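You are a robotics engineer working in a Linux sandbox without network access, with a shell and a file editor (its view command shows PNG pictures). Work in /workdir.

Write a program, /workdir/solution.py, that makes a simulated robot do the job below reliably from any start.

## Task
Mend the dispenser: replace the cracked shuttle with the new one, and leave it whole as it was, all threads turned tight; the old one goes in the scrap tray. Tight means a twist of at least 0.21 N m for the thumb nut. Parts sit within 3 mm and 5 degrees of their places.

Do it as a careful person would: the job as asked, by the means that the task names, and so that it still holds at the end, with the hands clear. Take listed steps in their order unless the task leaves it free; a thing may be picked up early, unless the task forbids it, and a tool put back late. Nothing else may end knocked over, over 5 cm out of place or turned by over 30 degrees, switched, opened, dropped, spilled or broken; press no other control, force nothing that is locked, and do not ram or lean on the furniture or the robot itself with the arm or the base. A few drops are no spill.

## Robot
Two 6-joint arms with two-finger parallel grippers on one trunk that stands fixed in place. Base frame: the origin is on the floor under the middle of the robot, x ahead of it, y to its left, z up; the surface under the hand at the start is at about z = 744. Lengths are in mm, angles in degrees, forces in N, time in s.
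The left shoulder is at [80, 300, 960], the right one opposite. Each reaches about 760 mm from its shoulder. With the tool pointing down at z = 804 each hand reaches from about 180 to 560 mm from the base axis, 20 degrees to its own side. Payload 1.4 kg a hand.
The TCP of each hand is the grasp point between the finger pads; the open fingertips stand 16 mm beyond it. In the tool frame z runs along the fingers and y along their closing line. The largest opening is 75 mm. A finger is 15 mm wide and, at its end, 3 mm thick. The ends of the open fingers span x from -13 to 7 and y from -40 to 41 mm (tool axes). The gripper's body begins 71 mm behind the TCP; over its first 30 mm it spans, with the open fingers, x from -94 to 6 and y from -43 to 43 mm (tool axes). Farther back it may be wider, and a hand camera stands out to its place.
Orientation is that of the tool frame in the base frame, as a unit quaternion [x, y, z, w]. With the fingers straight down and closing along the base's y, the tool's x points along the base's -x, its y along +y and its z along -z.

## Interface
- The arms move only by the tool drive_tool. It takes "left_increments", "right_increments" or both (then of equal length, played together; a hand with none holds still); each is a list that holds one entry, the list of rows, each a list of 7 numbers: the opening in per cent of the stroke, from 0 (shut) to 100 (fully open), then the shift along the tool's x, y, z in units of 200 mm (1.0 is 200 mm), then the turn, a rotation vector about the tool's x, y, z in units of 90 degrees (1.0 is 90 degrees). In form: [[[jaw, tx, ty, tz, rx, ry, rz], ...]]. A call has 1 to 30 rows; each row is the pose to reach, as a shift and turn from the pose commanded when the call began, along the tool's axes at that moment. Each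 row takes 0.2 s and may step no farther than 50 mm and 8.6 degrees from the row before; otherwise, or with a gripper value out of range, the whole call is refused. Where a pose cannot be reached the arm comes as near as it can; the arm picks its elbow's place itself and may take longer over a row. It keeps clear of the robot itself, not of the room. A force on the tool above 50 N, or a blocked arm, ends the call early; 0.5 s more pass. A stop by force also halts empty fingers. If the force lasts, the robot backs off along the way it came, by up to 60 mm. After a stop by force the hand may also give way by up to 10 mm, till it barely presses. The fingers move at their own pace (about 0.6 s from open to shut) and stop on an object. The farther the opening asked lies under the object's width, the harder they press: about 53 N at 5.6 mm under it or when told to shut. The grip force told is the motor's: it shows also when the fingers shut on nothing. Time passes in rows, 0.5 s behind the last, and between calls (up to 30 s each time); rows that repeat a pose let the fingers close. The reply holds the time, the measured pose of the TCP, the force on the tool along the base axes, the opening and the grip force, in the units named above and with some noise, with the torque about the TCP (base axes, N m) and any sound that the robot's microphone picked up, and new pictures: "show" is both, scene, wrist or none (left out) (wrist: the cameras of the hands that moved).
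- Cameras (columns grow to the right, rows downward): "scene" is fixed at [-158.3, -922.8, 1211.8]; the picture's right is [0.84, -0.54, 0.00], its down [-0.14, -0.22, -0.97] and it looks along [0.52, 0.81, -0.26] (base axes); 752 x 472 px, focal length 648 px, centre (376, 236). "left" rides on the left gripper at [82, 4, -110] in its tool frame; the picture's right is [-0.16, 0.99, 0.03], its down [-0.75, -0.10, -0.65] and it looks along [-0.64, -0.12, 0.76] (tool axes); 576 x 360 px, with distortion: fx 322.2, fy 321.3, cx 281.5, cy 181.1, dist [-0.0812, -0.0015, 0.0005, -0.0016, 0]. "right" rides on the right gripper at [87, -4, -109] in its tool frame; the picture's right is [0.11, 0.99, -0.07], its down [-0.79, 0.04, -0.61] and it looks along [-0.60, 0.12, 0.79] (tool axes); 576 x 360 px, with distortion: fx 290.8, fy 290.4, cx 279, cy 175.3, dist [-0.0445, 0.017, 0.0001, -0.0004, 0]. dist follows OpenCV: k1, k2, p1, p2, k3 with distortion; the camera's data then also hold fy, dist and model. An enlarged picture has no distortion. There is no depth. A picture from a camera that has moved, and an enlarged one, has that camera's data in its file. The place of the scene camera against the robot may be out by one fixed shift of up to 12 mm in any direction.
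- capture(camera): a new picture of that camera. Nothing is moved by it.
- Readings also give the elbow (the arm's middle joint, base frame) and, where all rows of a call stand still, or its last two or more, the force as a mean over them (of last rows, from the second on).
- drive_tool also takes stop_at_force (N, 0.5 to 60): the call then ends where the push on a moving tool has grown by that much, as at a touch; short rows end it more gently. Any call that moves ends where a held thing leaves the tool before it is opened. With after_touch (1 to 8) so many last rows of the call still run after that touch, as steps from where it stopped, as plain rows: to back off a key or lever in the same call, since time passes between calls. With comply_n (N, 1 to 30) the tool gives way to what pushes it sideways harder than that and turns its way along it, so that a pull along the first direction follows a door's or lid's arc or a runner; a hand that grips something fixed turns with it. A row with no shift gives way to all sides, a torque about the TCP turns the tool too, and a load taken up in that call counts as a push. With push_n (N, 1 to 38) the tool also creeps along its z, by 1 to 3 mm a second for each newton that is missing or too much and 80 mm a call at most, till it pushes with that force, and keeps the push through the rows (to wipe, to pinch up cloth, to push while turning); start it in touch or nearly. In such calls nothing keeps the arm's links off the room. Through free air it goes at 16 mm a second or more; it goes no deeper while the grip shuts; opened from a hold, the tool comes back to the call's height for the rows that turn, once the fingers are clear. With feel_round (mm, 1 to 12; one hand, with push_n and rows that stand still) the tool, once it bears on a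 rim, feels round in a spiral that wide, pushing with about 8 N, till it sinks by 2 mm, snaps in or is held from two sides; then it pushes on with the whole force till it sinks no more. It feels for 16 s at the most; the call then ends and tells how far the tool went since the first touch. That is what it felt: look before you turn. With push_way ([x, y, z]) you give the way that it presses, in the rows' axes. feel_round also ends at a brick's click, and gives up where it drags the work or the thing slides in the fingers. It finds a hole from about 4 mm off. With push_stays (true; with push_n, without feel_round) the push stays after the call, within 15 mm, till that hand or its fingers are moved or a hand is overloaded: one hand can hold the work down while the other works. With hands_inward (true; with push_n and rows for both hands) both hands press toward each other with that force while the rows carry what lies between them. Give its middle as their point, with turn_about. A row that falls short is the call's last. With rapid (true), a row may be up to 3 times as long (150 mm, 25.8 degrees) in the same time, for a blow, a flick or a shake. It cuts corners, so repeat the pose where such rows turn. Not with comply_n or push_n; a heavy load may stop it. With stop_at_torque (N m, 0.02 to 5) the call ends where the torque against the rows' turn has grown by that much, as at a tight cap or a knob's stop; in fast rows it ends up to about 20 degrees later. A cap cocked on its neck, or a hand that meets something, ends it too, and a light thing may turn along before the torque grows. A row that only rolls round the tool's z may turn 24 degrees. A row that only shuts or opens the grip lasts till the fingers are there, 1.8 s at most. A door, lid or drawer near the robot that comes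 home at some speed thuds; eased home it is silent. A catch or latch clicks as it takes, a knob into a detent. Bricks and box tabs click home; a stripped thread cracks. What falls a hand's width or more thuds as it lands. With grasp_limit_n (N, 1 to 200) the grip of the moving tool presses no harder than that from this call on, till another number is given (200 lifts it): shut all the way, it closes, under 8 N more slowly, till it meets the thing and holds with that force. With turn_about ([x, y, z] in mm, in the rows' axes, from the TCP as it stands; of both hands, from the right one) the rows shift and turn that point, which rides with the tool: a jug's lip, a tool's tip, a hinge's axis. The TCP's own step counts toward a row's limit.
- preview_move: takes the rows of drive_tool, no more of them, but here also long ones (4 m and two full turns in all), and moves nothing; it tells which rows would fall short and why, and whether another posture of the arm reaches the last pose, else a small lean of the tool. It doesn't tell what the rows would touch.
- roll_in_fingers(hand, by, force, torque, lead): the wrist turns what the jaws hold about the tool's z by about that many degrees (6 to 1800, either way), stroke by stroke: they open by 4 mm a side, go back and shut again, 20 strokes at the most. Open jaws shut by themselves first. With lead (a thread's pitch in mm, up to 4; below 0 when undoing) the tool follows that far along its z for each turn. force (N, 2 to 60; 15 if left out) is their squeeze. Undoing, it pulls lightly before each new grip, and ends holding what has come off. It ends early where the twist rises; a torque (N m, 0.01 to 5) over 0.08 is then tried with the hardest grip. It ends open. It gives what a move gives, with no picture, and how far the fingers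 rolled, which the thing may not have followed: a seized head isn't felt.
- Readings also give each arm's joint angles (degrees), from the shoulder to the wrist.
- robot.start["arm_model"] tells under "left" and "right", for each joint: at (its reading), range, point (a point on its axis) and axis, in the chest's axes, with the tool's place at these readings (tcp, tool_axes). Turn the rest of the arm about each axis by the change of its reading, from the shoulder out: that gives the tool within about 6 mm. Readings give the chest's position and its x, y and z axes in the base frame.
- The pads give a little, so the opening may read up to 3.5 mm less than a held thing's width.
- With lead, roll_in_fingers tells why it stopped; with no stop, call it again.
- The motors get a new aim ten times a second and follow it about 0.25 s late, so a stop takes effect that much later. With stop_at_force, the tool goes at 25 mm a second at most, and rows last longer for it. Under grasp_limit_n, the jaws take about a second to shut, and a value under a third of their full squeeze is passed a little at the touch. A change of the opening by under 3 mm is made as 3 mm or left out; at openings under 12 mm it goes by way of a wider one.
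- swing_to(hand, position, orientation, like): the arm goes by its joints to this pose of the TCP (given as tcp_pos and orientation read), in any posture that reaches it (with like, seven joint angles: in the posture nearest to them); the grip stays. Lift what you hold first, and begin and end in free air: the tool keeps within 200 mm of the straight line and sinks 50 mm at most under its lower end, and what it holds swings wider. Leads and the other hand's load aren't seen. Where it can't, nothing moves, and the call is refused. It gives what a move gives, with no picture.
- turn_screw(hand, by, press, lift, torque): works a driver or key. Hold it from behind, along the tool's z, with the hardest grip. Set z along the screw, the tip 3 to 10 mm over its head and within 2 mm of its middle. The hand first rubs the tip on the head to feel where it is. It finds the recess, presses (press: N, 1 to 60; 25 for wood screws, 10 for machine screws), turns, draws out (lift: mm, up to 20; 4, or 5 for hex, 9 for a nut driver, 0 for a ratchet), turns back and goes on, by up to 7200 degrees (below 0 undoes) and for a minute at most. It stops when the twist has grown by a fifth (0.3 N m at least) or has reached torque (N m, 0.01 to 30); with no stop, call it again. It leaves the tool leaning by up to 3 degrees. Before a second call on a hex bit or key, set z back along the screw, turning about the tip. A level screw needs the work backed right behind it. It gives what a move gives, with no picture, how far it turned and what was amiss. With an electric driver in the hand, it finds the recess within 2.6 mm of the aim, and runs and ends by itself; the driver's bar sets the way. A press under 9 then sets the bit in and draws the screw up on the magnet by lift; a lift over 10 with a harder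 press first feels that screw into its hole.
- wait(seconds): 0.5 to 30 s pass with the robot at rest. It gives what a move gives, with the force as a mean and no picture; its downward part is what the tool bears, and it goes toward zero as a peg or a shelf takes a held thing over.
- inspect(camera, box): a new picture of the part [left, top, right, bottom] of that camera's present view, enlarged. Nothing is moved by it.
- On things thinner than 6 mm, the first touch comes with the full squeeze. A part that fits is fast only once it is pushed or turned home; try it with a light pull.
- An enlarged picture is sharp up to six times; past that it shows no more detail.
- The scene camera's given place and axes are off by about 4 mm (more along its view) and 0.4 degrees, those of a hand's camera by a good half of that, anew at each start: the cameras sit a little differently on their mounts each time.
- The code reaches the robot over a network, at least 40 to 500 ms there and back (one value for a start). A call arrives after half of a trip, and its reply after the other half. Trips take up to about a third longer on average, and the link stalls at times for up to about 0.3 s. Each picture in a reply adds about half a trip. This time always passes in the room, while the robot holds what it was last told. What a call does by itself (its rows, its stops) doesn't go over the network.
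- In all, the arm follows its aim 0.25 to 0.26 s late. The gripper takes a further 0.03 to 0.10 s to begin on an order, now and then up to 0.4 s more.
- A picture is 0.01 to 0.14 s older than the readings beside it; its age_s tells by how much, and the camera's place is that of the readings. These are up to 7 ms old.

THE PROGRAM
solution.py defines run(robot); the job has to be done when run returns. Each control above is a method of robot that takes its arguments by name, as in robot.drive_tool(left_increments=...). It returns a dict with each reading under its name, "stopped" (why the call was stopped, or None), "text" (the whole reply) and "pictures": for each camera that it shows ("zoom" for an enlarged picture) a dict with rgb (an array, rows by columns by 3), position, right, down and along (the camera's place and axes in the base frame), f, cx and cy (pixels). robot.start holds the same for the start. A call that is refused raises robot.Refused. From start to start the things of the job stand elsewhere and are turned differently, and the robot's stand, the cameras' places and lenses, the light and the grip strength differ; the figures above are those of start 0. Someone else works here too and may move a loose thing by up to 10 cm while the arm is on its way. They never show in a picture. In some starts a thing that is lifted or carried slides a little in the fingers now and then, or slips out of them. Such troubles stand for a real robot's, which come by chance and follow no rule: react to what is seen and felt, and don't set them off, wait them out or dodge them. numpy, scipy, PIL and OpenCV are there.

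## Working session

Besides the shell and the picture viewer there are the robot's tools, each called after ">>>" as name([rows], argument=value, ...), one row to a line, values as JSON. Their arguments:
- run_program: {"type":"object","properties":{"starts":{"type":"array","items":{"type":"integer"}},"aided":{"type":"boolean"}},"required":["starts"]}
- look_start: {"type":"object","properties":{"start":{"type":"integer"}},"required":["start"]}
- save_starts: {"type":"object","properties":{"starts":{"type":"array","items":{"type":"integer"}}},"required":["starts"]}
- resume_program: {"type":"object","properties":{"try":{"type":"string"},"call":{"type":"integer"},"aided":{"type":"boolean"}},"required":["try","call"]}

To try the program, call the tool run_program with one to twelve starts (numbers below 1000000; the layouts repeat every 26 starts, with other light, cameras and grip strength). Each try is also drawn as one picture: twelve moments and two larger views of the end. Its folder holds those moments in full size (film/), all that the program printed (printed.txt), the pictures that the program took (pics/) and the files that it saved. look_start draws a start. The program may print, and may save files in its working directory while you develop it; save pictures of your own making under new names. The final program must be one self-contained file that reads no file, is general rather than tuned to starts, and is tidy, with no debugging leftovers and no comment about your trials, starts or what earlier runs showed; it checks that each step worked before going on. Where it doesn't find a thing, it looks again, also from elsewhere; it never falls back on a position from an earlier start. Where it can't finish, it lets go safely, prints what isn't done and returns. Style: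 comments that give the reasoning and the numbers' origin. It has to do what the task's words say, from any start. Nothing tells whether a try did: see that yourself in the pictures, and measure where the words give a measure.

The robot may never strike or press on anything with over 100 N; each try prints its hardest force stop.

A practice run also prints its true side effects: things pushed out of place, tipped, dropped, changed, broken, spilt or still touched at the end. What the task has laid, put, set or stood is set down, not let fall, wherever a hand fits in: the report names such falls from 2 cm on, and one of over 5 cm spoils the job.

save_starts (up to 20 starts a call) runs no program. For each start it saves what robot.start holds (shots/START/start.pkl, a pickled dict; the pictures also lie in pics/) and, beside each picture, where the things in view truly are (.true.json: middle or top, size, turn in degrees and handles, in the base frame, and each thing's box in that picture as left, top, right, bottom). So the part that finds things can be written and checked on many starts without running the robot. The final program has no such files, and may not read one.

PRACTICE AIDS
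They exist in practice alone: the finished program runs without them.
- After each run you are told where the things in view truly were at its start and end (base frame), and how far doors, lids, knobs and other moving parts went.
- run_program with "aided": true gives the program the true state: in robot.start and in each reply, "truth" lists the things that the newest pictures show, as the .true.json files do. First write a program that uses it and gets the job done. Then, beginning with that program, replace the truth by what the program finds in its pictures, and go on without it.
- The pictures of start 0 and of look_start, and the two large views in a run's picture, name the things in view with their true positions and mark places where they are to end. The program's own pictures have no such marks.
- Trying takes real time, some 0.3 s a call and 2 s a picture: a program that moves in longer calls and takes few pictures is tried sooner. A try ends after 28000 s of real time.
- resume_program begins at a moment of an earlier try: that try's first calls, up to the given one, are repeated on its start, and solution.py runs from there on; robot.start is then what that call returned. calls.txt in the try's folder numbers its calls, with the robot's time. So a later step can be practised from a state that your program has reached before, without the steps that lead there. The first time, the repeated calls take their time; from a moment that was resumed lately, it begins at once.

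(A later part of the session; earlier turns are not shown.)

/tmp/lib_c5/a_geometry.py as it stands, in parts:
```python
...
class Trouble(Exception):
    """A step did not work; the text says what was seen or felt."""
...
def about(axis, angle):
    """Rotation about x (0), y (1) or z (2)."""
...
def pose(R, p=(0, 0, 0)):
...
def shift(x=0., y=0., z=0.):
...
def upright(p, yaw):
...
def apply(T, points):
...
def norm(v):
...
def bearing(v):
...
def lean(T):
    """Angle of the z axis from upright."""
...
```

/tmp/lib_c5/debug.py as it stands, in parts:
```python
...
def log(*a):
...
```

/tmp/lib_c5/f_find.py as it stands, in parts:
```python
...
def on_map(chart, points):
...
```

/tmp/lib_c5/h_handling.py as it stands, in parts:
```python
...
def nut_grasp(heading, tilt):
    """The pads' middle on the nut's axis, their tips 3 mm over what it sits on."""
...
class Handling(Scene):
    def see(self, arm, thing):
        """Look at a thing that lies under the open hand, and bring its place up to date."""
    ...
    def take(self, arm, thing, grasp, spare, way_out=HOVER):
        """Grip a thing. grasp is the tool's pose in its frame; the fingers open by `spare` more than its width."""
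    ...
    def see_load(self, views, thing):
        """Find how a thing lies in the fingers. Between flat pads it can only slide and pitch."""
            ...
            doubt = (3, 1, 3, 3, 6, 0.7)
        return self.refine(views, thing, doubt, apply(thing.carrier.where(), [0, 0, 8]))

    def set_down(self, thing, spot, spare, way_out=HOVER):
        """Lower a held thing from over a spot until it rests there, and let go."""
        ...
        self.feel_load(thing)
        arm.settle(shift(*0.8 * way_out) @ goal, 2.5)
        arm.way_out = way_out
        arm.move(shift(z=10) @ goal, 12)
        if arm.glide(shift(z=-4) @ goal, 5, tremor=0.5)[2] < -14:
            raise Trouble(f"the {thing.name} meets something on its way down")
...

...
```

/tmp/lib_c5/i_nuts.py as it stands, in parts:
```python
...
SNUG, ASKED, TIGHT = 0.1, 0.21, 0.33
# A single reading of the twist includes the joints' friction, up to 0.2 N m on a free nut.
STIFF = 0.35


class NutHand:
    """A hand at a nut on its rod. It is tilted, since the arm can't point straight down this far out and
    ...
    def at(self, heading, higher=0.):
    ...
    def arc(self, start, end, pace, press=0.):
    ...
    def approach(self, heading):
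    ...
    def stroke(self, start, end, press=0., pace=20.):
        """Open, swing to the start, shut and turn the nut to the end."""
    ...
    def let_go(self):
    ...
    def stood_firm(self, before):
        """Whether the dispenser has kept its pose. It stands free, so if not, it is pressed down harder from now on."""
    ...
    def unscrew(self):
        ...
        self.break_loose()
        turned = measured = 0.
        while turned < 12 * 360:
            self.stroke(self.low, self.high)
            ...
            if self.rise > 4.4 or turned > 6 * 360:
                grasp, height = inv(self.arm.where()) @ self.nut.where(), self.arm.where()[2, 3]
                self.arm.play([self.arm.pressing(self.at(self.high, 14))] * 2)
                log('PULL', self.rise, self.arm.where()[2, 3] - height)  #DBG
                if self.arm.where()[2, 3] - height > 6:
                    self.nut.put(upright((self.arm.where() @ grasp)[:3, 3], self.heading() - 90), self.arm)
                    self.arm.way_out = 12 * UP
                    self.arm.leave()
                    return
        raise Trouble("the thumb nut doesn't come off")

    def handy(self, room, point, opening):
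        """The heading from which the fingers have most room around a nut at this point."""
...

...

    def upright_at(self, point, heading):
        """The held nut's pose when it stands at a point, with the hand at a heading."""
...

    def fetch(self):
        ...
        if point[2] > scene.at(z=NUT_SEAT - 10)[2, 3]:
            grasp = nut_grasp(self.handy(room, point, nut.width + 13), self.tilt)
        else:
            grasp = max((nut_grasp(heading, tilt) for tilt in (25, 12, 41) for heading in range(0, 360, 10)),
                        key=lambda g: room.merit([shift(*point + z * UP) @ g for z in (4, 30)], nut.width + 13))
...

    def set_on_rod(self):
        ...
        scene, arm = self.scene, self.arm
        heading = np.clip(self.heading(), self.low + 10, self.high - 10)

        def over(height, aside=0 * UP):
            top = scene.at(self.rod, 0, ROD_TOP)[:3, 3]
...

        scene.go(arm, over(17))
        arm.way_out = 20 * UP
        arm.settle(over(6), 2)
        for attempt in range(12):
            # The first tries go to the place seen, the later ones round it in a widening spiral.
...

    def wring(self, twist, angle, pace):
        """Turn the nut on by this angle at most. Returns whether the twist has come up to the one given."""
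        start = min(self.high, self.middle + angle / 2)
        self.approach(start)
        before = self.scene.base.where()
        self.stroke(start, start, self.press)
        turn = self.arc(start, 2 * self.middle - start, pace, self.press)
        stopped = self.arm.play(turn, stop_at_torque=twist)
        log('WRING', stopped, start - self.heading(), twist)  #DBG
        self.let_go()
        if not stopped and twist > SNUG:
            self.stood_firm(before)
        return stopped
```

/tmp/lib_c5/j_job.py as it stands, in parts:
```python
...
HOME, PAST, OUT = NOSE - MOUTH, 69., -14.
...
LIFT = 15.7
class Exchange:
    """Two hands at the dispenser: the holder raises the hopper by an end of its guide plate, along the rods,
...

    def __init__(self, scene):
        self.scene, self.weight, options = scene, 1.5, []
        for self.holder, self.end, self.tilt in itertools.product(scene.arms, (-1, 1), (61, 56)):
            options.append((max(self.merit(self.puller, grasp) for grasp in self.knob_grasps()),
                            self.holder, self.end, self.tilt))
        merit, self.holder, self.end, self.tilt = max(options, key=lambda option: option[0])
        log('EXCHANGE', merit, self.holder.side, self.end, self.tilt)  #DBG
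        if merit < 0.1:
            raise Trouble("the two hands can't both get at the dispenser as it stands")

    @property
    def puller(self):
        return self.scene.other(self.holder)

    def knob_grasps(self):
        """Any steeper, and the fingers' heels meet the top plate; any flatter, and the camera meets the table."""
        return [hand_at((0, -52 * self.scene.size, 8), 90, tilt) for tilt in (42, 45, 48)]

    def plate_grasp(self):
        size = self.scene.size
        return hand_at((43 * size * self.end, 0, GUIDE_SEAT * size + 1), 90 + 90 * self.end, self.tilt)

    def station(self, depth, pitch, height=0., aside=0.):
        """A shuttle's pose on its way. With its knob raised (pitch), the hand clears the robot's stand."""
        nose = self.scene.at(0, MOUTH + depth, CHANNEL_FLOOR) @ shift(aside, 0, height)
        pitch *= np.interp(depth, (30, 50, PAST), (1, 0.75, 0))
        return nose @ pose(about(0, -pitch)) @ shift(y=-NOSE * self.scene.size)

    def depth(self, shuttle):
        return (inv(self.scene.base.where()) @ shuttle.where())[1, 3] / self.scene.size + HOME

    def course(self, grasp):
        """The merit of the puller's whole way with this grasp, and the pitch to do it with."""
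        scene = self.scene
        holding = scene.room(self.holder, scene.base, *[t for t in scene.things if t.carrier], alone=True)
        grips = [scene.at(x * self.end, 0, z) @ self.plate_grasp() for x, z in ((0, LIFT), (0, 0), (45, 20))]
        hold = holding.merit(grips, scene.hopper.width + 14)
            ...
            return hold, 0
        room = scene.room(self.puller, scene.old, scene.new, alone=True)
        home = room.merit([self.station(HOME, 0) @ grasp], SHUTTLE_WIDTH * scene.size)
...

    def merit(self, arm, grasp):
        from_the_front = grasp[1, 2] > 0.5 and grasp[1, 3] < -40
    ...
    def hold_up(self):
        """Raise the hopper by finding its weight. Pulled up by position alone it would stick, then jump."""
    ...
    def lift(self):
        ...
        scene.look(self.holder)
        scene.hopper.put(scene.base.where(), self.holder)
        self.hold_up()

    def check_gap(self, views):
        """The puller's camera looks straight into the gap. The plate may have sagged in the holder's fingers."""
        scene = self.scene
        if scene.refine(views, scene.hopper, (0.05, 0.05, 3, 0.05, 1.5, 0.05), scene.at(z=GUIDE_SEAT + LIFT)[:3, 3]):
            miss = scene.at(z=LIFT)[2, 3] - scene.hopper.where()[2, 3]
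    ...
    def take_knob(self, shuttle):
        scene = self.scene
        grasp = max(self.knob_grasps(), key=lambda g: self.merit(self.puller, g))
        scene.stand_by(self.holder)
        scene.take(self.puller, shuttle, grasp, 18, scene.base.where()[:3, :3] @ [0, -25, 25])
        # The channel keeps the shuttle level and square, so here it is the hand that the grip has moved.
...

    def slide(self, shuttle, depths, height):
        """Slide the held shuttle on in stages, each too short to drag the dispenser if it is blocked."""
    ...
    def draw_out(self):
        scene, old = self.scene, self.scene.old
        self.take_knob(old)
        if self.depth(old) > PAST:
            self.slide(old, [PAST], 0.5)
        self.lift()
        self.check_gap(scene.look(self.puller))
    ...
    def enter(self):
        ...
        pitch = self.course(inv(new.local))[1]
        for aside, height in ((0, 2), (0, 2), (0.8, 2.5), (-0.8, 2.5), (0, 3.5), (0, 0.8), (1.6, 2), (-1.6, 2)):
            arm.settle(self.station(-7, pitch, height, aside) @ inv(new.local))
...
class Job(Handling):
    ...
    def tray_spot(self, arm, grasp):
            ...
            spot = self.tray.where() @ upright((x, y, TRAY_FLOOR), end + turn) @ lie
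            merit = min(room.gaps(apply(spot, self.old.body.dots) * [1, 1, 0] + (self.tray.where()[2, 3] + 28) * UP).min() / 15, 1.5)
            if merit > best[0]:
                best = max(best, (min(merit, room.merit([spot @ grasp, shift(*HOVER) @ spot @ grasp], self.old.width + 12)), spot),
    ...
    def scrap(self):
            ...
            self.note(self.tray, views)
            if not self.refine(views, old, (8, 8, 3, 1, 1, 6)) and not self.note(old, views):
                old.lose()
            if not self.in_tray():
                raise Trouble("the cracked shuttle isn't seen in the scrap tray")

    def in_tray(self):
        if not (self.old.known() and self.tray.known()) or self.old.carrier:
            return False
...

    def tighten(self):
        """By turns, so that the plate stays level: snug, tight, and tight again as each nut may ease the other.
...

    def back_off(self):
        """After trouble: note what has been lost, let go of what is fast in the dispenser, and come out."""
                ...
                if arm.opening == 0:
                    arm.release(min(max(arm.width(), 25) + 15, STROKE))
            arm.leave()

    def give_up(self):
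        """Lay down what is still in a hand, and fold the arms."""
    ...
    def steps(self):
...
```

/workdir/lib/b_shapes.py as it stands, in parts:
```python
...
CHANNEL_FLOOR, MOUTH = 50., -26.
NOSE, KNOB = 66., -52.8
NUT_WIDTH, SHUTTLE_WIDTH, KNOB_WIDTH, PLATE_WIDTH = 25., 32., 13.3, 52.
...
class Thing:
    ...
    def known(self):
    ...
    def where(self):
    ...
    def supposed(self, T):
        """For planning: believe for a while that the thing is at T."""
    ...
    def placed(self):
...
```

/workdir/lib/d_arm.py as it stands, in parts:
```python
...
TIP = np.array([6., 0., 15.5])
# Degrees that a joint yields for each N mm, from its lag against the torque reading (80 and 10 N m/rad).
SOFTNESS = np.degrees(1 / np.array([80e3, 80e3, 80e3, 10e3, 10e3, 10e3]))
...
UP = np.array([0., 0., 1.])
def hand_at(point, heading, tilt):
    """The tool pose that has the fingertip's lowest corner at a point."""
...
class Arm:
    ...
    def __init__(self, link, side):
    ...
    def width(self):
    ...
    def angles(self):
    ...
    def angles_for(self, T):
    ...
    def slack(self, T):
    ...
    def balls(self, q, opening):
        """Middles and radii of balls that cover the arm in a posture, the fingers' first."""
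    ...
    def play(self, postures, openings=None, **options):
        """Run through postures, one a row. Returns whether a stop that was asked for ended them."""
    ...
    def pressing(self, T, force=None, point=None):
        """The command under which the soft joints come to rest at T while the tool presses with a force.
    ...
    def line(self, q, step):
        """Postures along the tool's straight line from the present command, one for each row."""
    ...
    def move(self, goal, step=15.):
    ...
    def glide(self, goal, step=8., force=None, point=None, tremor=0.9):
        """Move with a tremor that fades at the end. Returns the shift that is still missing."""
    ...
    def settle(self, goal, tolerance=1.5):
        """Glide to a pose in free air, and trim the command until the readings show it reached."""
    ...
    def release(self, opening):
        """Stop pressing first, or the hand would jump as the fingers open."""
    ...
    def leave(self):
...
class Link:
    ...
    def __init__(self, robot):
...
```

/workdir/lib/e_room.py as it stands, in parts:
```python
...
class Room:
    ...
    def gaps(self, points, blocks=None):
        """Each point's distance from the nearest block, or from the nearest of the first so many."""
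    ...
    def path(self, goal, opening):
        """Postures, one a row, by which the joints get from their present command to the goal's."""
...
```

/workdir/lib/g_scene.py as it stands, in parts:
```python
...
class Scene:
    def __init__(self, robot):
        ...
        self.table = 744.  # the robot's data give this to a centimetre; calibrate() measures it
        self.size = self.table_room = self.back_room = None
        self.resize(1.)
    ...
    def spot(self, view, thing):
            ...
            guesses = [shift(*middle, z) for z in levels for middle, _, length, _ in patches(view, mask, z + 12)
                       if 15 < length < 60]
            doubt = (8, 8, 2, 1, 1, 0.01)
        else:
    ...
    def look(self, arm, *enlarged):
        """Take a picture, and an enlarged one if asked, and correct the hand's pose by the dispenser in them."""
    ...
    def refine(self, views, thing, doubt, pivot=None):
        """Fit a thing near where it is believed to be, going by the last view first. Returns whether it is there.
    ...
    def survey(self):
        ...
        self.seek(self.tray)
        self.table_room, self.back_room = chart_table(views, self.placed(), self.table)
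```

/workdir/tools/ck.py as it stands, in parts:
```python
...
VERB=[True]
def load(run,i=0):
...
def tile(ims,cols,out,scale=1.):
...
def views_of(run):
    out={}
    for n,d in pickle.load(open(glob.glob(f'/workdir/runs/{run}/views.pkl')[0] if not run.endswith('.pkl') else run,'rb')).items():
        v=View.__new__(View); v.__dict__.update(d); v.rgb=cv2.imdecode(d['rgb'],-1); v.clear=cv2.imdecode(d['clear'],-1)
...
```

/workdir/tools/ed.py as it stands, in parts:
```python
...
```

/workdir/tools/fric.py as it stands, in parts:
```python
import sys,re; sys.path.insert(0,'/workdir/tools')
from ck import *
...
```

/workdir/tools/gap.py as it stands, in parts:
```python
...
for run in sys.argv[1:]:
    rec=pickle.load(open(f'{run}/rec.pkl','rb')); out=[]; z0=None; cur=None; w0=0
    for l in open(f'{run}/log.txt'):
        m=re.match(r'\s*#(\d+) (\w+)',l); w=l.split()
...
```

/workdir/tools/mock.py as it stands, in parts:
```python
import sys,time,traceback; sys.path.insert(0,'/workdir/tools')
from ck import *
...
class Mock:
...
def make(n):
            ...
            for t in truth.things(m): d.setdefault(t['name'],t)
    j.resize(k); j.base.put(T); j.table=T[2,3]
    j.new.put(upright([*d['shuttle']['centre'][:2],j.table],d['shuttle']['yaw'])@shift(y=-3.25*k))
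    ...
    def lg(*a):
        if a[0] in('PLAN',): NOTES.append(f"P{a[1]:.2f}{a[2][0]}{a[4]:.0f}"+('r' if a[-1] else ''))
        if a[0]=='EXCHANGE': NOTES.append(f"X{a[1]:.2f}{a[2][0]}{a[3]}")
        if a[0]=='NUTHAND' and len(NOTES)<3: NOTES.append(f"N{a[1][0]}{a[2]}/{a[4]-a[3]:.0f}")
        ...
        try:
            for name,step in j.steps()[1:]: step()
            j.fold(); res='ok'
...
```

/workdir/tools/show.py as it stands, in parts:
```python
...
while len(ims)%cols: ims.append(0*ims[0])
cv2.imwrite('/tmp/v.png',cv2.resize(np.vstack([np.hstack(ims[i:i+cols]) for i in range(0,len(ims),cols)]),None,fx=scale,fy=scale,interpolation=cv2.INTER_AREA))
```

```bash
cd /workdir && python3 - <<'EOF'
import sys; sys.path.insert(0,'/workdir/tools')
from ed import *
f='i_nuts.py'
sub(f,'''STIFF = 0.35
''','''STIFF = 0.35
# A nut that is off waits on the top plate, midway between its rod and the knob: this part of the way to the rod.
BERTH = 0.56
''')
sub(f,'''        turned = measured = 0.
        while''','''        aside = self.handy(self.scene.at(BERTH * self.rod, 0, NUT_SEAT)[:3, 3])
        turned = measured = 0.
        while''')
sub(f,'''                grasp, height = inv(self.arm.where()) @ self.nut.where(), self.arm.where()[2, 3]
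                self.arm.play([self.arm.pressing(self.at(self.high, 14))] * 2)
''','''                self.stroke(aside, aside)
                grasp, height = inv(self.arm.where()) @ self.nut.where(), self.arm.where()[2, 3]
                self.arm.play([self.arm.pressing(self.at(aside, 14))] * 2)
''')
sub(f,'''                    self.arm.way_out = 12 * UP
                    self.arm.leave()
''','')
between(f,'    def handy(','    def upright_at','''    def handy(self, point):
        """The heading from which the fingers have most room around a nut at this point."""
        room, headings = self.scene.room(self.arm, self.nut), np.arange(self.low + 5, self.high - 4, 5)
        merits = [room.merit([shift(*point + z * UP) @ nut_grasp(h, self.tilt) for z in (8, 30)], self.nut.width + 12)
                  - abs(h - self.middle) / 500 for h in headings]
        return headings[np.argmax(merits)]

    def carry(self, x):
        """Bring the held nut over a place on the top plate. It passes close over the rod, so a slip is no great fall.

        Returns the hand's heading.
        """
        scene, arm = self.scene, self.arm
        heading = np.clip(self.heading(), self.low + 5, self.high - 5)
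        here, there = self.nut.where()[:3, 3], scene.at(x, 0, ROD_TOP)[:3, 3] + 4 * UP
        goal = self.upright_at(there, heading) @ inv(self.nut.local)
        if norm(there - here) > 60:
            scene.go(arm, shift(z=15) @ goal)
        elif here[2] < there[2] - 1:
            arm.settle(shift(*(here - there)[:2]) @ goal, 2)
        arm.way_out = 20 * UP
        arm.settle(goal, 2)
        return heading

    def park(self):
        scene = self.scene
        scene.see_load(scene.look(self.arm), self.nut)
        heading = self.carry(BERTH * self.rod)
        scene.set_down(self.nut, self.upright_at(scene.at(BERTH * self.rod, 0, NUT_SEAT)[:3, 3], heading), 11, 28 * UP)
        self.nut.put(self.nut.where(), scene.top)
        scene.see(self.arm, self.nut)

''')
sub(f,'self.handy(room, point, nut.width + 13)','self.handy(point)')
sub(f,'for tilt in (25, 12, 41)','for tilt in (25, 12, 37, 47)')
sub(f,'''        heading = np.clip(self.heading(), self.low + 10, self.high - 10)

        def over''','''        heading = self.carry(self.rod)

        def over''')
sub(f,'''        scene.go(arm, over(17))
        arm.way_out = 20 * UP
        arm.settle(over(6), 2)
''','')
between(f,'    def wring(',None,'''    def wring(self, twist, angle, pace):
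        """Turn the nut on until the twist is reached. Returns how far it went; infinity if the angle wasn't enough."""
        start = min(self.high, self.middle + angle / 2)
        self.approach(start)
        before = self.scene.base.where()
        self.stroke(start, start, self.press)
        turn, start = self.arc(start, 2 * self.middle - start, pace, self.press), self.heading()
        stopped = self.arm.play(turn, stop_at_torque=twist)
        turned = start - self.heading() if stopped else math.inf
        log('WRING', stopped, start - self.heading(), twist)  #DBG
        self.let_go()
        if not stopped and twist > SNUG:
            self.stood_firm(before)
        return turned

    def slacken(self, angle):
        self.approach(self.middle - angle / 2)
        self.stroke(self.middle - angle / 2, self.middle + angle / 2, self.press, 3)
        log('WRING', True, -angle, 0.1)  #DBG
        self.let_go()
''')
f='h_handling.py'
sub(f,'''        arm.settle(shift(*0.8 * way_out) @ goal, 2.5)
        arm.way_out = way_out
        arm.move(shift(z=10) @ goal, 12)
''','''        if thing not in self.nuts:
            arm.settle(shift(*0.8 * way_out) @ goal, 2.5)
        arm.way_out = way_out
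        arm.move(shift(z=10) @ goal, 12)
''')
f='j_job.py'
between(f,'    def tighten(','    def back_off','''    def level(self, hands):
        """Bring both nuts to bear with the top plate level.

        The plate is a seesaw on the hopper. Tipped, it loads the lower nut three times as much as the other, so
        that one stops at once while the other turns on and on. Level, it stops both after a short turn.
        """
        last = math.inf
        for hand in 12 * hands:
            turned = hand.wring(SNUG, 150, 5)
            if max(last, turned) < 25:
                return
            if turned < 4:
                hand.slacken(30)
            last = turned
        raise Trouble("the thumb nuts don't come to bear")

    def tighten(self):
        """By turns. From snug to tight is about 25 degrees, and a stop comes late: hence short, slow strokes."""
        hands = [NutHand(self, nut, rod) for nut, rod in zip(self.nuts, (-ROD_X, ROD_X))][::-1]
        self.level(hands)
        # Poor pads slip before TIGHT is reached. The nuts must then at least withstand what is asked.
        for twist in [TIGHT] * 6 + [ASKED]:
            if max(hand.wring(twist, 27, 2) for hand in hands) < math.inf:
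                return
        raise Trouble("the thumb nuts don't get tight")

''')
sub(f,'''                    arm.release(min(max(arm.width(), 25) + 15, STROKE))
            arm.leave()
''','''                    arm.release(min(max(arm.width(), 25) + 15, STROKE))
            if not any(nut.carrier is arm for nut in self.nuts):
                arm.leave()
''')
EOF
```

```text
(no output)
```

```bash
cd /workdir && python3 - <<'EOF'
import sys; sys.path.insert(0,'/workdir/tools')
from ed import *
f='j_job.py'
between(f,'''    def __init__(self, scene):
        self.scene, self.weight''','    @property','''    def __init__(self, scene):
        self.scene, self.weight, options = scene, 1.5, []
        for shove in self.shoves():
            with scene.base.supposed(scene.base.where() @ shift(y=shove)):
                for self.holder, self.end, self.tilt in itertools.product(scene.arms, (-1, 1), (66, 61, 56)):
                    options += [(self.course(grasp)[0], self.holder, self.end, self.tilt, grasp, shove)
                                for grasp in self.knob_grasps()]
            merit, self.holder, self.end, self.tilt, self.grasp, self.shove = max(options, key=lambda option: option[0])
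            if merit > 0.5:
                break
        log('EXCHANGE', merit, self.holder.side, self.end, self.tilt, self.shove)  #DBG
        if merit < 0.1:
            raise Trouble("the two hands can't both get at the dispenser as it stands")

    def shoves(self):
        """How far the dispenser may be pushed back by its shuttle: over free table, and not 4 cm out of its place."""
        scene = self.scene
        room = scene.room(scene.arms[0], scene.base, *[t for t in scene.things if t.carrier], alone=True)
        yield 0
        for shove in (12, 24, 36) * (scene.old.carrier is scene.base):
            T = scene.base.where() @ shift(y=shove)
            dots = apply(T, scene.base.body.dots)
            if norm((T - scene.place)[:3, 3]) > 40 or np.minimum(room.gaps(dots), on_map(scene.back_room, dots)).min() < 8:
                return
            yield shove

''')
sub(f,'hand_at((43 * size','hand_at((34 * size')
between(f,'        room = scene.room(self.puller, scene.old, scene.new, alone=True)','    def merit(self','''        with scene.hopper.supposed(scene.at(z=0)):
            room = scene.room(self.puller, scene.old, scene.new, alone=True)
        home = room.merit([self.station(HOME, 0) @ grasp], SHUTTLE_WIDTH * scene.size)
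        with scene.hopper.supposed(scene.at(z=LIFT)):
            room = scene.room(self.puller, scene.old, scene.new, alone=True)
        room.other = self.holder.balls(self.holder.angles_for(grips[0]), scene.hopper.width)

        def merit(pitch):
            poses = [self.station(depth, pitch) @ grasp for depth in (OUT, 12, 30, 50, 60, PAST)]
            return min(room.merit(poses, SHUTTLE_WIDTH * scene.size), 1) - pitch / 100

        way, best = max((merit(pitch), pitch) for pitch in (0, 4, 8, 12))
        return min(hold, home, way), best

''')
sub(f,'''        scene.hopper.put(scene.base.where(), self.holder)
        self.hold_up()
''','''        scene.hopper.put(scene.base.where(), self.holder)
        self.hold_up()
        scene.look(self.holder)  # under load the hand lies lower than it is read
        self.hold_up()
''')
sub(f,'''(0.05, 0.05, 3, 0.05, 1.5, 0.05), scene.at(z=GUIDE_SEAT + LIFT)[:3, 3]):''','''(0.3, 0.05, 1.2, 0.05, 4, 0.05), apply(self.holder.where(), PADS)):''')
sub('d_arm.py','''# Degrees that a joint''','''PADS = np.array([0., 0., 8.])  # where they bear on what the fingertips hold
# Degrees that a joint''')
sub('h_handling.py','apply(thing.carrier.where(), [0, 0, 8])','apply(thing.carrier.where(), PADS)')
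sub(f,'''        grasp = max(self.knob_grasps(), key=lambda g: self.merit(self.puller, g))
''','')
sub(f,'scene.take(self.puller, shuttle, grasp, 18','scene.take(self.puller, shuttle, self.grasp, 18')
sub(f,'''    def slide(self, shuttle, depths''','''    def make_room(self):
        """Push the dispenser back by the held knob, so that the puller won't meet the robot's stand."""
        scene, arm = self.scene, self.puller
        start, way, force, gone = arm.where(), scene.base.where()[:3, 1], 3., 0.
        while gone < self.shove - 3 and force < 12:
            force += arm.glide(shift(*(gone + 5) * way) @ start, 5, force * way - 2 * UP, tremor=0.5) @ way > 3
            gone = (arm.where() - start)[:3, 3] @ way
            log('SHOVE', force, gone)  #DBG
        arm.play(arm.line(arm.angles(), 10))
        scene.base.put(shift(*gone * way) @ scene.base.where())
        scene.look(arm)
        scene.old.put(self.station(HOME, 0), arm)

    def slide(self, shuttle, depths''')
sub(f,'''        self.take_knob(old)
''','''        self.take_knob(old)
        if self.shove:
            self.make_room()
''')
sub(f,'((0, 2), (0, 2), (0.8, 2.5), (-0.8, 2.5), (0, 3.5), (0, 0.8), (1.6, 2), (-1.6, 2))','((0, 2), (-0.8, 2.5), (0.8, 2.5), (0, 3.5), (-1.6, 2), (1.6, 2), (0, 0.8))')
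f='g_scene.py'
sub(f,'self.size = self.table_room = self.back_room = None','self.size = self.place = self.table_room = self.back_room = None')
sub(f,'''        self.table_room, self.back_room = chart''','''        self.place = self.base.where()
        self.table_room, self.back_room = chart''')
EOF
sed -i "s/j.resize(k); j.base.put(T);/j.resize(k); j.place=T; j.base.put(shift(-float(os.environ.get('NEAR',0)))@T);/; s/^import sys,time,traceback;/import os,sys,time,traceback;/; s/X{a\[1\]:.2f}{a\[2\]\[0\]}{a\[3\]}/X{a[1]:.2f}{a[2][0]}{a[3]}\/{a[4]}\/{a[5]}/" tools/mock.py
python3 - <<'EOF'
s=open('/workdir/tools/mock.py').read()
s=s.replace("for name,step in j.steps()[1:]: step()","for name,step in j.steps()[1:-1]: step()")
open('/workdir/tools/mock.py','w').write(s)
EOF
python3 tools/build.py mod; (NEAR=8 python3 tools/mock.py 12 4 15 17 0 1 2 > /tmp/m1.txt &  NEAR=8 python3 tools/mock.py 23 14 8 3 5 6 7 > /tmp/m2.txt; wait); cat /tmp/m1.txt /tmp/m2.txt
```

```text
12 TROUBLE scrapping the cracked shuttle: the two hands can't both get at the dispenser as it stands @scrap __init__ sim 138s calls 45 pics 12 cpu 1 slack 5 Nl25/160 Nl25/160 X0.04r1/66/24
4 ok sim 489s calls 171 pics 52 cpu 11 slack 5 Nl25/160 Nl25/160 X0.76r1/66/0 P0.56l42 X0.76r1/66/0 P0.64r12r P0.80l42
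15 ok sim 428s calls 153 pics 49 cpu 4 slack 8 Nl25/160 Nl25/160 X0.65l-1/66/0 P0.87r45 X0.65l-1/66/0 P0.74r45
17 ok sim 498s calls 174 pics 52 cpu 20 slack 8 Nl25/160 Nl25/160 X0.83r1/66/0 P0.48l42r P0.64r37 X0.83r1/66/0 P0.83l42
0 ok sim 514s calls 189 pics 55 cpu 16 slack 8 Nl25/160 Nl33/130 X1.00l-1/66/0 P0.83r45 X1.00l-1/66/0 P0.56l26r P0.72r12r P0.91r42
1 ok sim 516s calls 191 pics 58 cpu 34 slack 5 Nl25/160 Nl25/160 X0.96r1/66/0 P0.58l45r P0.77r37 X0.96r1/66/0 P0.22l47r P0.69l12r P0.89l45
2 ok sim 471s calls 171 pics 50 cpu 20 slack 8 Nl33/130 Nl25/150 X1.00r1/66/0 P0.58l45r P0.77r37 X1.00r1/66/0 P0.91l45
23 ok sim 470s calls 167 pics 52 cpu 14 slack 7 Nl25/160 Nl25/160 X0.63r1/66/0 P1.00l45 X0.63r1/66/0 P0.57r12r P0.72l45
14 ok sim 498s calls 175 pics 52 cpu 13 slack 7 Nl25/160 Nl25/160 X0.80r1/66/0 P0.58l45 X0.80r1/66/0 P0.64r12r P0.82l45
8 ok sim 481s calls 171 pics 52 cpu 11 slack 8 Nl25/160 Nl25/160 X0.87l-1/66/0 P0.84r45 X0.87l-1/66/0 P0.68l42r P0.85r45
3 ok sim 449s calls 161 pics 49 cpu 4 slack 9 Nl25/160 Nl33/140 X1.00l-1/66/0 P0.72r45 X1.00l-1/66/0 P0.91r45
5 ok sim 473s calls 172 pics 52 cpu 19 slack 8 Nl25/160 Nl25/160 X1.00r1/66/0 P0.52l45r P0.77r37 X1.00r1/66/0 P0.75l42
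6 ok sim 478s calls 175 pics 52 cpu 11 slack 7 Nl25/160 Nl41/120 X1.00l-1/66/0 P1.00r45 X1.00l-1/66/0 P0.71l12r P0.91r45
7 ok sim 472s calls 165 pics 49 cpu 5 slack 8 Nl25/150 Nl33/130 X1.00r1/61/0 P0.89l48 X1.00r1/61/0 P0.91l45
```

```bash
cd /workdir && cat > /tmp/t12.py <<'EOF'
import sys; sys.path.insert(0,'/workdir/tools')
from mock import *
VERB[0]=False
j=make(12)
print(j.base.where()[:3,3],bearing(j.base.where()[:3,1]),'new',j.new.where()[:3,3],bearing(j.new.where()[:3,1]),'tray',j.tray.where()[:3,3],j.size)
room=j.room(j.arms[0],j.base,*[t for t in j.things if t.carrier],alone=True)
e=Exchange.__new__(Exchange); e.scene=j
for dx,dy,turn in [(0,0,0),(0,12,0),(0,24,0),(0,36,0),(0,45,0),(0,0,10),(0,0,-10),(0,0,20),(0,0,-20),(0,20,15),(0,20,-15)]:
    T=j.base.where()@upright((dx,dy,0),turn); dots=apply(T,j.base.body.dots)
    with j.base.supposed(T):
        o=[]
        for e.holder,e.end,e.tilt in itertools.product(j.arms,(-1,1),(66,61,56)):
            o+=[(*e.course(g),e.holder.side,e.end,e.tilt,180-lean(g)) for g in e.knob_grasps()]
    print(dy,turn,round(room.gaps(dots).min()),on_map(j.back_room,dots).min(),max(o))
EOF
python3 /tmp/t12.py
```

```text
[410. 290. 734.] -11.0 new [355.24 112.09 734.  ] -137.0 tray [ 399. -139.  734.] 0.9437819420783645
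0 0 68 78.31003 (np.float64(0.03897487196963312), 12, 'right', 1, 66, 42.0)
12 0 68 66.850006 (np.float64(0.03897487196965585), 12, 'right', 1, 66, 42.0)
24 0 68 55.39 (np.float64(0.03897487196965585), 12, 'right', 1, 66, 42.0)
36 0 69 43.93 (np.float64(0.13093980740063627), 12, 'right', 1, 66, 42.0)
45 0 68 36.29 (np.float64(0.4589781390675234), 12, 'right', 1, 66, 42.0)
0 10 66 82.130035 (np.float64(-0.1181830773875413), 4, 'right', 1, 66, 45.0)
0 -10 66 70.67001 (np.float64(0.0389748719696445), 12, 'right', 1, 66, 42.0)
0 20 61 72.58002 (np.float64(-0.01733625862214865), 0, 'right', 1, 66, 42.0)
0 -20 60 66.850006 (np.float64(0.45897813906753193), 12, 'right', 1, 66, 42.0)
20 15 59 57.3 (np.float64(-0.12804603001003728), 0, 'left', -1, 56, 48.0)
20 -15 68 49.66 (np.float64(0.2909268470294183), 12, 'right', 1, 66, 42.0)
```

View /workdir/runs/020_start116/film.png

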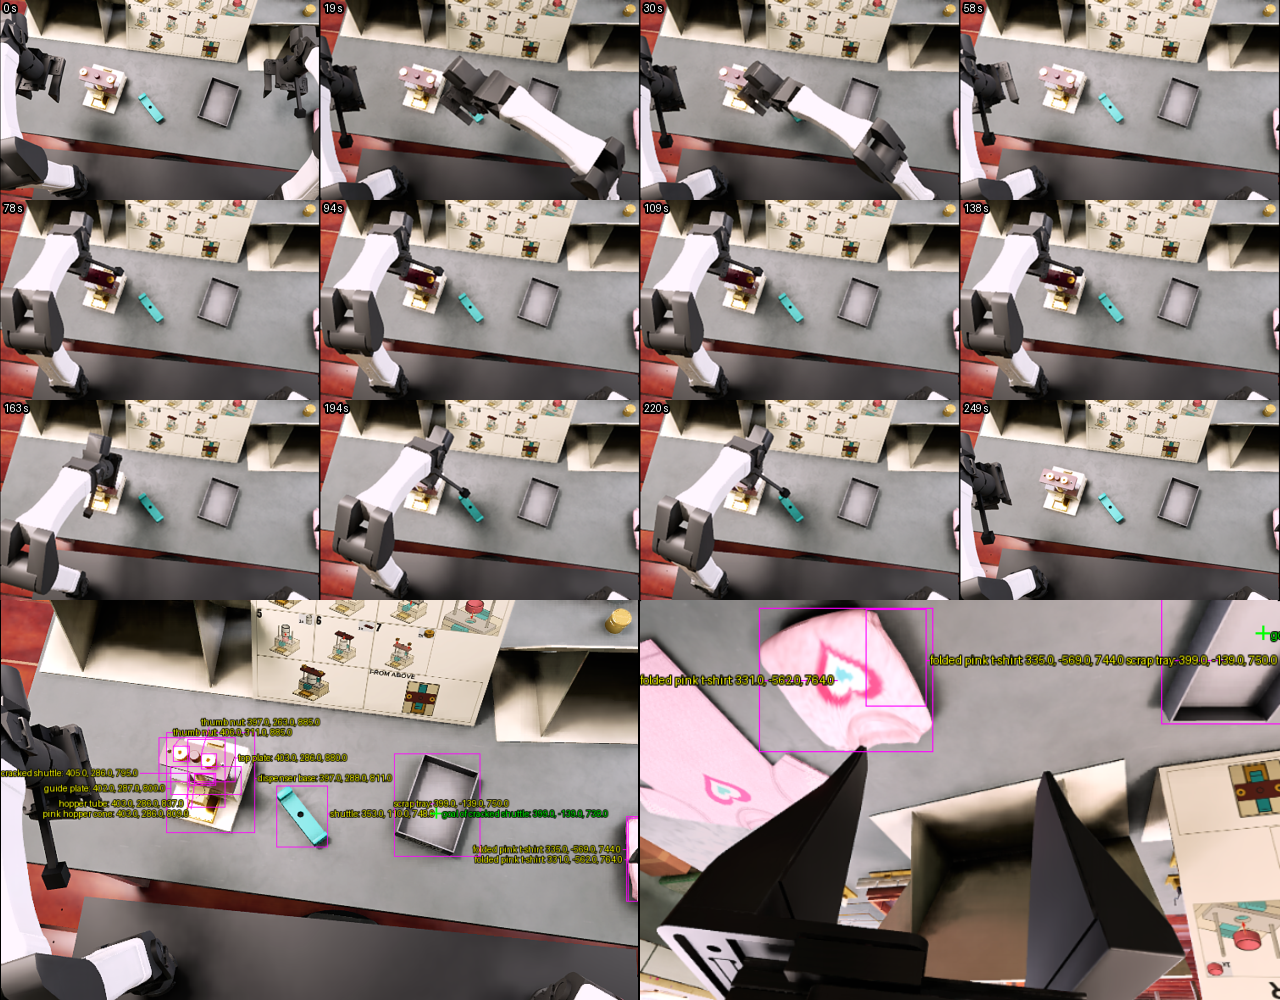

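```bash
cd /workdir && cat > /tmp/t12.py <<'EOF'
import sys; sys.path.insert(0,'/workdir/tools')
from mock import *
VERB[0]=False
j=make(12)
e=Exchange.__new__(Exchange); e.scene=j; e.holder=j.arms[1]; e.end=1; e.tilt=66; a=e.puller
for dy in (-8,0,24,36):
  with j.base.supposed(j.base.where()@shift(y=dy)):
    with j.hopper.supposed(j.at(z=LIFT)): room=j.room(a,j.old,j.new,alone=True)
    print('shove',dy)
    for depth in (OUT,12,30,40,50,60,PAST):
        row=[]
        for pitch in (0,4,8,12,16,20):
            T=j.at(0,MOUTH+depth,CHANNEL_FLOOR)@pose(about(0,-pitch))@shift(y=-NOSE*j.size)@e.knob_grasps()[0]
            q=a.angles_for(T); p,r=a.balls(q,30); g=room.gaps(p)-r; n=2*len(FINGER_BALLS)+len(BODY_BALLS)
            row.append(f'c{g[n]:3.0f} h{g[:n].min():3.0f} s{a.slack(T):3.0f}')
        print(f'{depth:4.0f}',' | '.join(row), p[n].round())
EOF
python3 /tmp/t12.py
```

```text
shove -8
 -14 c-44 h-12 s -2 | c-26 h  2 s  3 | c -8 h  6 s  8 | c  5 h 12 s 13 | c  9 h 19 s 18 | c 14 h 27 s 23 [141. 358. 921.]
  12 c-44 h-12 s  2 | c-26 h  5 s  7 | c -8 h 21 s 12 | c 10 h 31 s 17 | c 24 h 39 s 22 | c 30 h 41 s 28 [165. 353. 921.]
  30 c-30 h -9 s  4 | c-25 h  7 s  9 | c -8 h 25 s 15 | c 10 h 38 s 20 | c 28 h 34 s 25 | c 43 h 32 s 31 [182. 350. 921.]
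  40 c-20 h  0 s  6 | c-16 h 13 s 11 | c -6 h 30 s 16 | c 13 h 32 s 22 | c 32 h 30 s 27 | c 51 h 27 s 33 [191. 348. 921.]
  50 c-11 h  9 s  8 | c -7 h 20 s 13 | c  1 h 28 s 18 | c 18 h 26 s 23 | c 36 h 23 s 29 | c 55 h 19 s 34 [200. 346. 921.]
  60 c -2 h 19 s 10 | c  2 h 24 s 15 | c 10 h 23 s 20 | c 25 h 20 s 25 | c 42 h 17 s 31 | c 61 h 10 s 36 [209. 344. 921.]
  69 c  7 h 21 s 11 | c 11 h 19 s 16 | c 18 h 16 s 21 | c 31 h 15 s 27 | c 48 h  8 s 32 | c 66 h  2 s 38 [218. 343. 921.]
shove 0
 -14 c-44 h-12 s -1 | c-26 h  5 s  4 | c -8 h 12 s  9 | c  9 h 18 s 14 | c 13 h 25 s 19 | c 19 h 34 s 25 [149. 356. 921.]
  12 c-38 h-12 s  3 | c-26 h  5 s  8 | c -8 h 22 s 13 | c 10 h 38 s 18 | c 27 h 45 s 24 | c 36 h 41 s 29 [173. 352. 921.]
  30 c-22 h -1 s  6 | c-18 h 12 s 11 | c -6 h 29 s 16 | c 12 h 38 s 21 | c 31 h 34 s 27 | c 50 h 32 s 32 [190. 348. 921.]
  40 c-13 h  8 s  7 | c -8 h 19 s 13 | c  0 h 35 s 18 | c 17 h 32 s 23 | c 36 h 30 s 29 | c 54 h 27 s 34 [199. 346. 921.]
  50 c -3 h 17 s  9 | c  1 h 27 s 14 | c  8 h 28 s 20 | c 24 h 26 s 25 | c 41 h 23 s 30 | c 60 h 19 s 36 [208. 345. 921.]
  60 c  6 h 27 s 11 | c 10 h 24 s 16 | c 17 h 23 s 21 | c 31 h 20 s 27 | c 48 h 17 s 32 | c 66 h 10 s 38 [217. 343. 921.]
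  69 c 14 h 21 s 13 | c 19 h 19 s 18 | c 25 h 16 s 23 | c 38 h 15 s 29 | c 54 h  8 s 34 | c 72 h  2 s 40 [226. 341. 921.]
shove 24
 -14 c-39 h-12 s  3 | c-26 h  5 s  8 | c -8 h 22 s 13 | c 10 h 37 s 18 | c 27 h 46 s 24 | c 36 h 55 s 29 [172. 352. 921.]
  12 c-15 h  6 s  7 | c-11 h 17 s 12 | c -2 h 33 s 17 | c 16 h 51 s 23 | c 34 h 45 s 28 | c 53 h 41 s 34 [196. 347. 921.]
  30 c  2 h 22 s 10 | c  6 h 32 s 15 | c 13 h 43 s 21 | c 27 h 38 s 26 | c 45 h 34 s 31 | c 63 h 32 s 37 [213. 344. 921.]
  40 c 11 h 32 s 12 | c 15 h 40 s 17 | c 22 h 35 s 22 | c 35 h 32 s 28 | c 52 h 30 s 33 | c 69 h 27 s 39 [222. 342. 921.]
  50 c 20 h 37 s 14 | c 25 h 32 s 19 | c 31 h 28 s 24 | c 43 h 26 s 30 | c 59 h 23 s 35 | c 76 h 19 s 41 [232. 340. 921.]
  60 c 30 h 29 s 16 | c 34 h 24 s 21 | c 40 h 23 s 26 | c 52 h 20 s 32 | c 67 h 17 s 37 | c 83 h 10 s 43 [241. 338. 921.]
  69 c 38 h 21 s 18 | c 42 h 19 s 23 | c 48 h 16 s 28 | c 59 h 15 s 34 | c 74 h  8 s 39 | c 90 h  2 s 45 [249. 337. 921.]
shove 36
 -14 c-27 h -7 s  5 | c-23 h  8 s 10 | c -8 h 26 s 15 | c 11 h 44 s 20 | c 29 h 56 s 26 | c 45 h 58 s 31 [184. 349. 921.]
  12 c -3 h 17 s  9 | c  1 h 27 s 14 | c  9 h 42 s 20 | c 24 h 51 s 25 | c 41 h 45 s 30 | c 60 h 41 s 36 [208. 345. 921.]
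  30 c 14 h 34 s 13 | c 18 h 43 s 18 | c 24 h 43 s 23 | c 37 h 38 s 28 | c 53 h 34 s 34 | c 71 h 32 s 40 [225. 341. 921.]
  40 c 23 h 42 s 15 | c 27 h 40 s 20 | c 33 h 35 s 25 | c 46 h 32 s 30 | c 61 h 30 s 36 | c 78 h 27 s 42 [234. 340. 921.]
  50 c 32 h 37 s 17 | c 36 h 32 s 21 | c 43 h 28 s 27 | c 54 h 26 s 32 | c 69 h 23 s 38 | c 85 h 19 s 44 [243. 338. 921.]
  60 c 41 h 29 s 19 | c 46 h 24 s 23 | c 52 h 23 s 29 | c 63 h 20 s 34 | c 77 h 17 s 40 | c 93 h 10 s 46 [253. 336. 921.]
  69 c 50 h 21 s 20 | c 54 h 19 s 25 | c 60 h 16 s 31 | c 70 h 15 s 36 | c 84 h  8 s 42 | c100 h  2 s 48 [261. 334. 921.]
```

```bash
cd /workdir && python3 - <<'EOF'
import sys; sys.path.insert(0,'/workdir/tools')
from ed import *
f='j_job.py'
between(f,'    def station(','    def course(','''    def station(self, depth, pitch, height=0., aside=0.):
        """A shuttle's pose on its way. With its knob raised (pitch), the hand clears the robot's stand.

        The deeper it is, the less it may slant, or its back would stand higher under the plate than its stop.
        """
        scene, pitch = self.scene, min(pitch, np.interp(depth, (12, 50, PAST), (20, 11, 0)))
        nose = scene.at(0, MOUTH + depth - NOSE_HEIGHT * math.sin(math.radians(pitch)), CHANNEL_FLOOR)
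        return nose @ shift(aside, 0, height) @ pose(about(0, -pitch)) @ shift(y=-NOSE * scene.size)

    def depth(self, shuttle):
        nose = apply(inv(self.scene.base.where()) @ shuttle.where(), self.scene.size * np.array([0, NOSE, NOSE_HEIGHT]))
        return nose[1] / self.scene.size - MOUTH

''')
sub(f,'for pitch in (0, 4, 8, 12))','for pitch in range(0, 21, 4))')
sub('b_shapes.py','NOSE, KNOB = 66., -52.8','NOSE, NOSE_HEIGHT, KNOB = 66., 19., -52.8')
EOF
python3 tools/build.py mod; (NEAR=8 python3 tools/mock.py 12 4 > /tmp/m1.txt &  NEAR=14 python3 tools/mock.py 12 23 15 > /tmp/m2.txt; wait); cat /tmp/m1.txt /tmp/m2.txt
```

```text
12 ok sim 460s calls 169 pics 53 cpu 13 slack 5 Nl25/160 Nl25/160 X0.59r1/66/24 P0.87l50 X0.59r1/66/0 P0.54l12r P0.49l42
4 ok sim 488s calls 171 pics 52 cpu 11 slack 8 Nl25/160 Nl25/160 X0.84r1/66/0 P0.70l48 X0.84r1/66/0 P0.62r12r P0.78l45
12 ok sim 460s calls 169 pics 53 cpu 13 slack 5 Nl25/160 Nl25/160 X0.50r1/66/24 P0.87l47 X0.59r1/66/0 P0.54l12r P0.49l42
23 ok sim 468s calls 167 pics 52 cpu 14 slack 7 Nl25/160 Nl25/160 X0.62r1/66/0 P1.00l48 X0.62r1/66/0 P0.55r12r P0.69l45
15 ok sim 429s calls 153 pics 49 cpu 4 slack 8 Nl25/160 Nl25/160 X0.65l-1/66/0 P0.87r48 X0.65l-1/66/0 P0.71r45
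```

```bash
cd /workdir && cat > /tmp/tt.py <<'EOF'
import sys,re; sys.path.insert(0,'/workdir/tools')
from ck import *
sol.overlay=lambda *a:None
VERB[0]=False
ims=[]
for run in sorted(glob.glob('/workdir/runs/020_*'))+sorted(glob.glob('/workdir/runs/019_*')):
    if not glob.glob(run+'/ck_3.pkl'): continue
    j=load(run+'/ck_3.pkl'); V=views_of(run+'/views.pkl'); n=None
    for l in open(run+'/log.txt'):
        m=re.match(r'\s*#(\d+) cap',l)
        if m: n=int(m[1])
        if 'CHECKPOINT 3' in l: break
    rec=pickle.load(open(run+'/rec.pkl','rb')); th=[t['tilt'] for t in rec[n-1][2].get('truth',[]) if t['name']=='cracked shuttle' and 'tilt' in t]
    T0=j.old.where(); j.old.put(upright(T0[:3,3],bearing(T0[:3,0])))
    ok=j.refine([V[n]],j.old,(8,8,4,6,2,5),j.old.where()[:3,3])
    c=apply(inv(j.tray.where())@j.old.where(),j.old.body.starts)
    print(run[-12:],n,ok,'lean',round(lean(j.old.where()),1),'true',th,'margin',(j.tray.body.starts[:,:2].max(0)-np.abs(c[:,:2])).min().round(1),'z',c[:,2].min().round(1))
    ims.append(drawn(V[n],[j.old.placed(),j.tray.placed()]))
tile(ims[:12],4,'/tmp/v.png',0.6)
EOF
python3 /tmp/tt.py
```

```text
020_start105 155 True lean 2.2 true [0] margin 12.2 z 0.1
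020_start106 192 True lean 0.6 true [0] margin 11.3 z -2.7
020_start107 160 True lean 0.6 true [0] margin 8.0 z -4.1
020_start108 167 True lean 10.9 true [11] margin 6.5 z -5.5
020_start109 183 True lean 1.4 true [0] margin 10.2 z 3.4
020_start110 164 True lean 1.0 true [0] margin 15.1 z -6.1
020_start113 161 True lean 0.6 true [0] margin 22.5 z 9.4
020_start114 194 True lean 0.4 true [0] margin 22.4 z 7.4
020_start115 182 True lean 1.3 true [0] margin 16.7 z 4.2
020_start117 171 True lean 1.1 true [0] margin 16.2 z 1.3
```

```bash
cd /workdir && python3 - <<'EOF'
import sys; sys.path.insert(0,'/workdir/tools')
from ed import *
f='j_job.py'
sub(f,'''            merit = min(room.gaps(apply(spot, self.old.body.dots) * [1, 1, 0] + (self.tray.where()[2, 3] + 28) * UP).min() / 15, 1.5)
''','''            at_rim = apply(spot, self.old.body.dots) * [1, 1, 0] + (self.tray.where()[2, 3] + TRAY_RIM - 2) * UP
            merit = min((room.gaps(at_rim).min() - 4) / 12, 1.5)
''')
sub(f,'self.refine(views, old, (8, 8, 3, 1, 1, 6))','self.refine(views, old, (8, 8, 4, 6, 2, 5), old.where()[:3, 3])')
sub(f,'''isn't seen in the scrap tray")''','''isn't seen lying flat in the scrap tray")''')
sub(f,'''self.tray.known()) or self.old.carrier:''','''self.tray.known()) or self.old.carrier or lean(self.old.where()) > 6:''')
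sub('g_scene.py','''                       if 15 < length < 60]
''','''                       if 15 < length < 60 and on_map(self.table_room, middle) > 0
                       and (z == self.table or norm(middle - self.base.where()[:2, 3]) < 100)]
''')
EOF
grep -n "at_rim\|on_map(self.table_room, middle)" lib/*.py | head; cat /tmp/cfg.py; python3 tools/build.py mod; (python3 tools/mock.py 4 5 > /tmp/m1.txt &  python3 tools/mock.py 14 17 > /tmp/m2.txt; wait); cat /tmp/m1.txt /tmp/m2.txt; python3 tools/build.py dev src/dev.py /tmp/cfg.py
```

```text
lib/g_scene.py:129:                       if 15 < length < 60 and on_map(self.table_room, middle) > 0
lib/j_job.py:267:            at_rim = apply(spot, self.old.body.dots) * [1, 1, 0] + (self.tray.where()[2, 3] + TRAY_RIM - 2) * UP
lib/j_job.py:268:            merit = min((room.gaps(at_rim).min() - 4) / 12, 1.5)
CFG['only']=None
4 ok sim 489s calls 171 pics 52 cpu 10 slack 8 Nl25/160 Nl25/160 X0.84r1/66/0 P0.60l48 X0.84r1/66/0 P0.62r12r P0.78l45
5 ok sim 474s calls 172 pics 52 cpu 18 slack 8 Nl25/160 Nl25/160 X1.00r1/66/0 P0.52l45r P0.77r37 X1.00r1/66/0 P0.75l42
14 ok sim 519s calls 187 pics 55 cpu 26 slack 7 Nl25/160 Nl25/160 X0.83r1/66/0 P0.42l48r P0.61l26 X0.83r1/66/0 P0.62r12r P0.80l42
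17 ok sim 500s calls 174 pics 52 cpu 20 slack 8 Nl25/160 Nl25/160 X0.84r1/66/0 P0.41l48r P0.61r37 X0.84r1/66/0 P0.83l45
```

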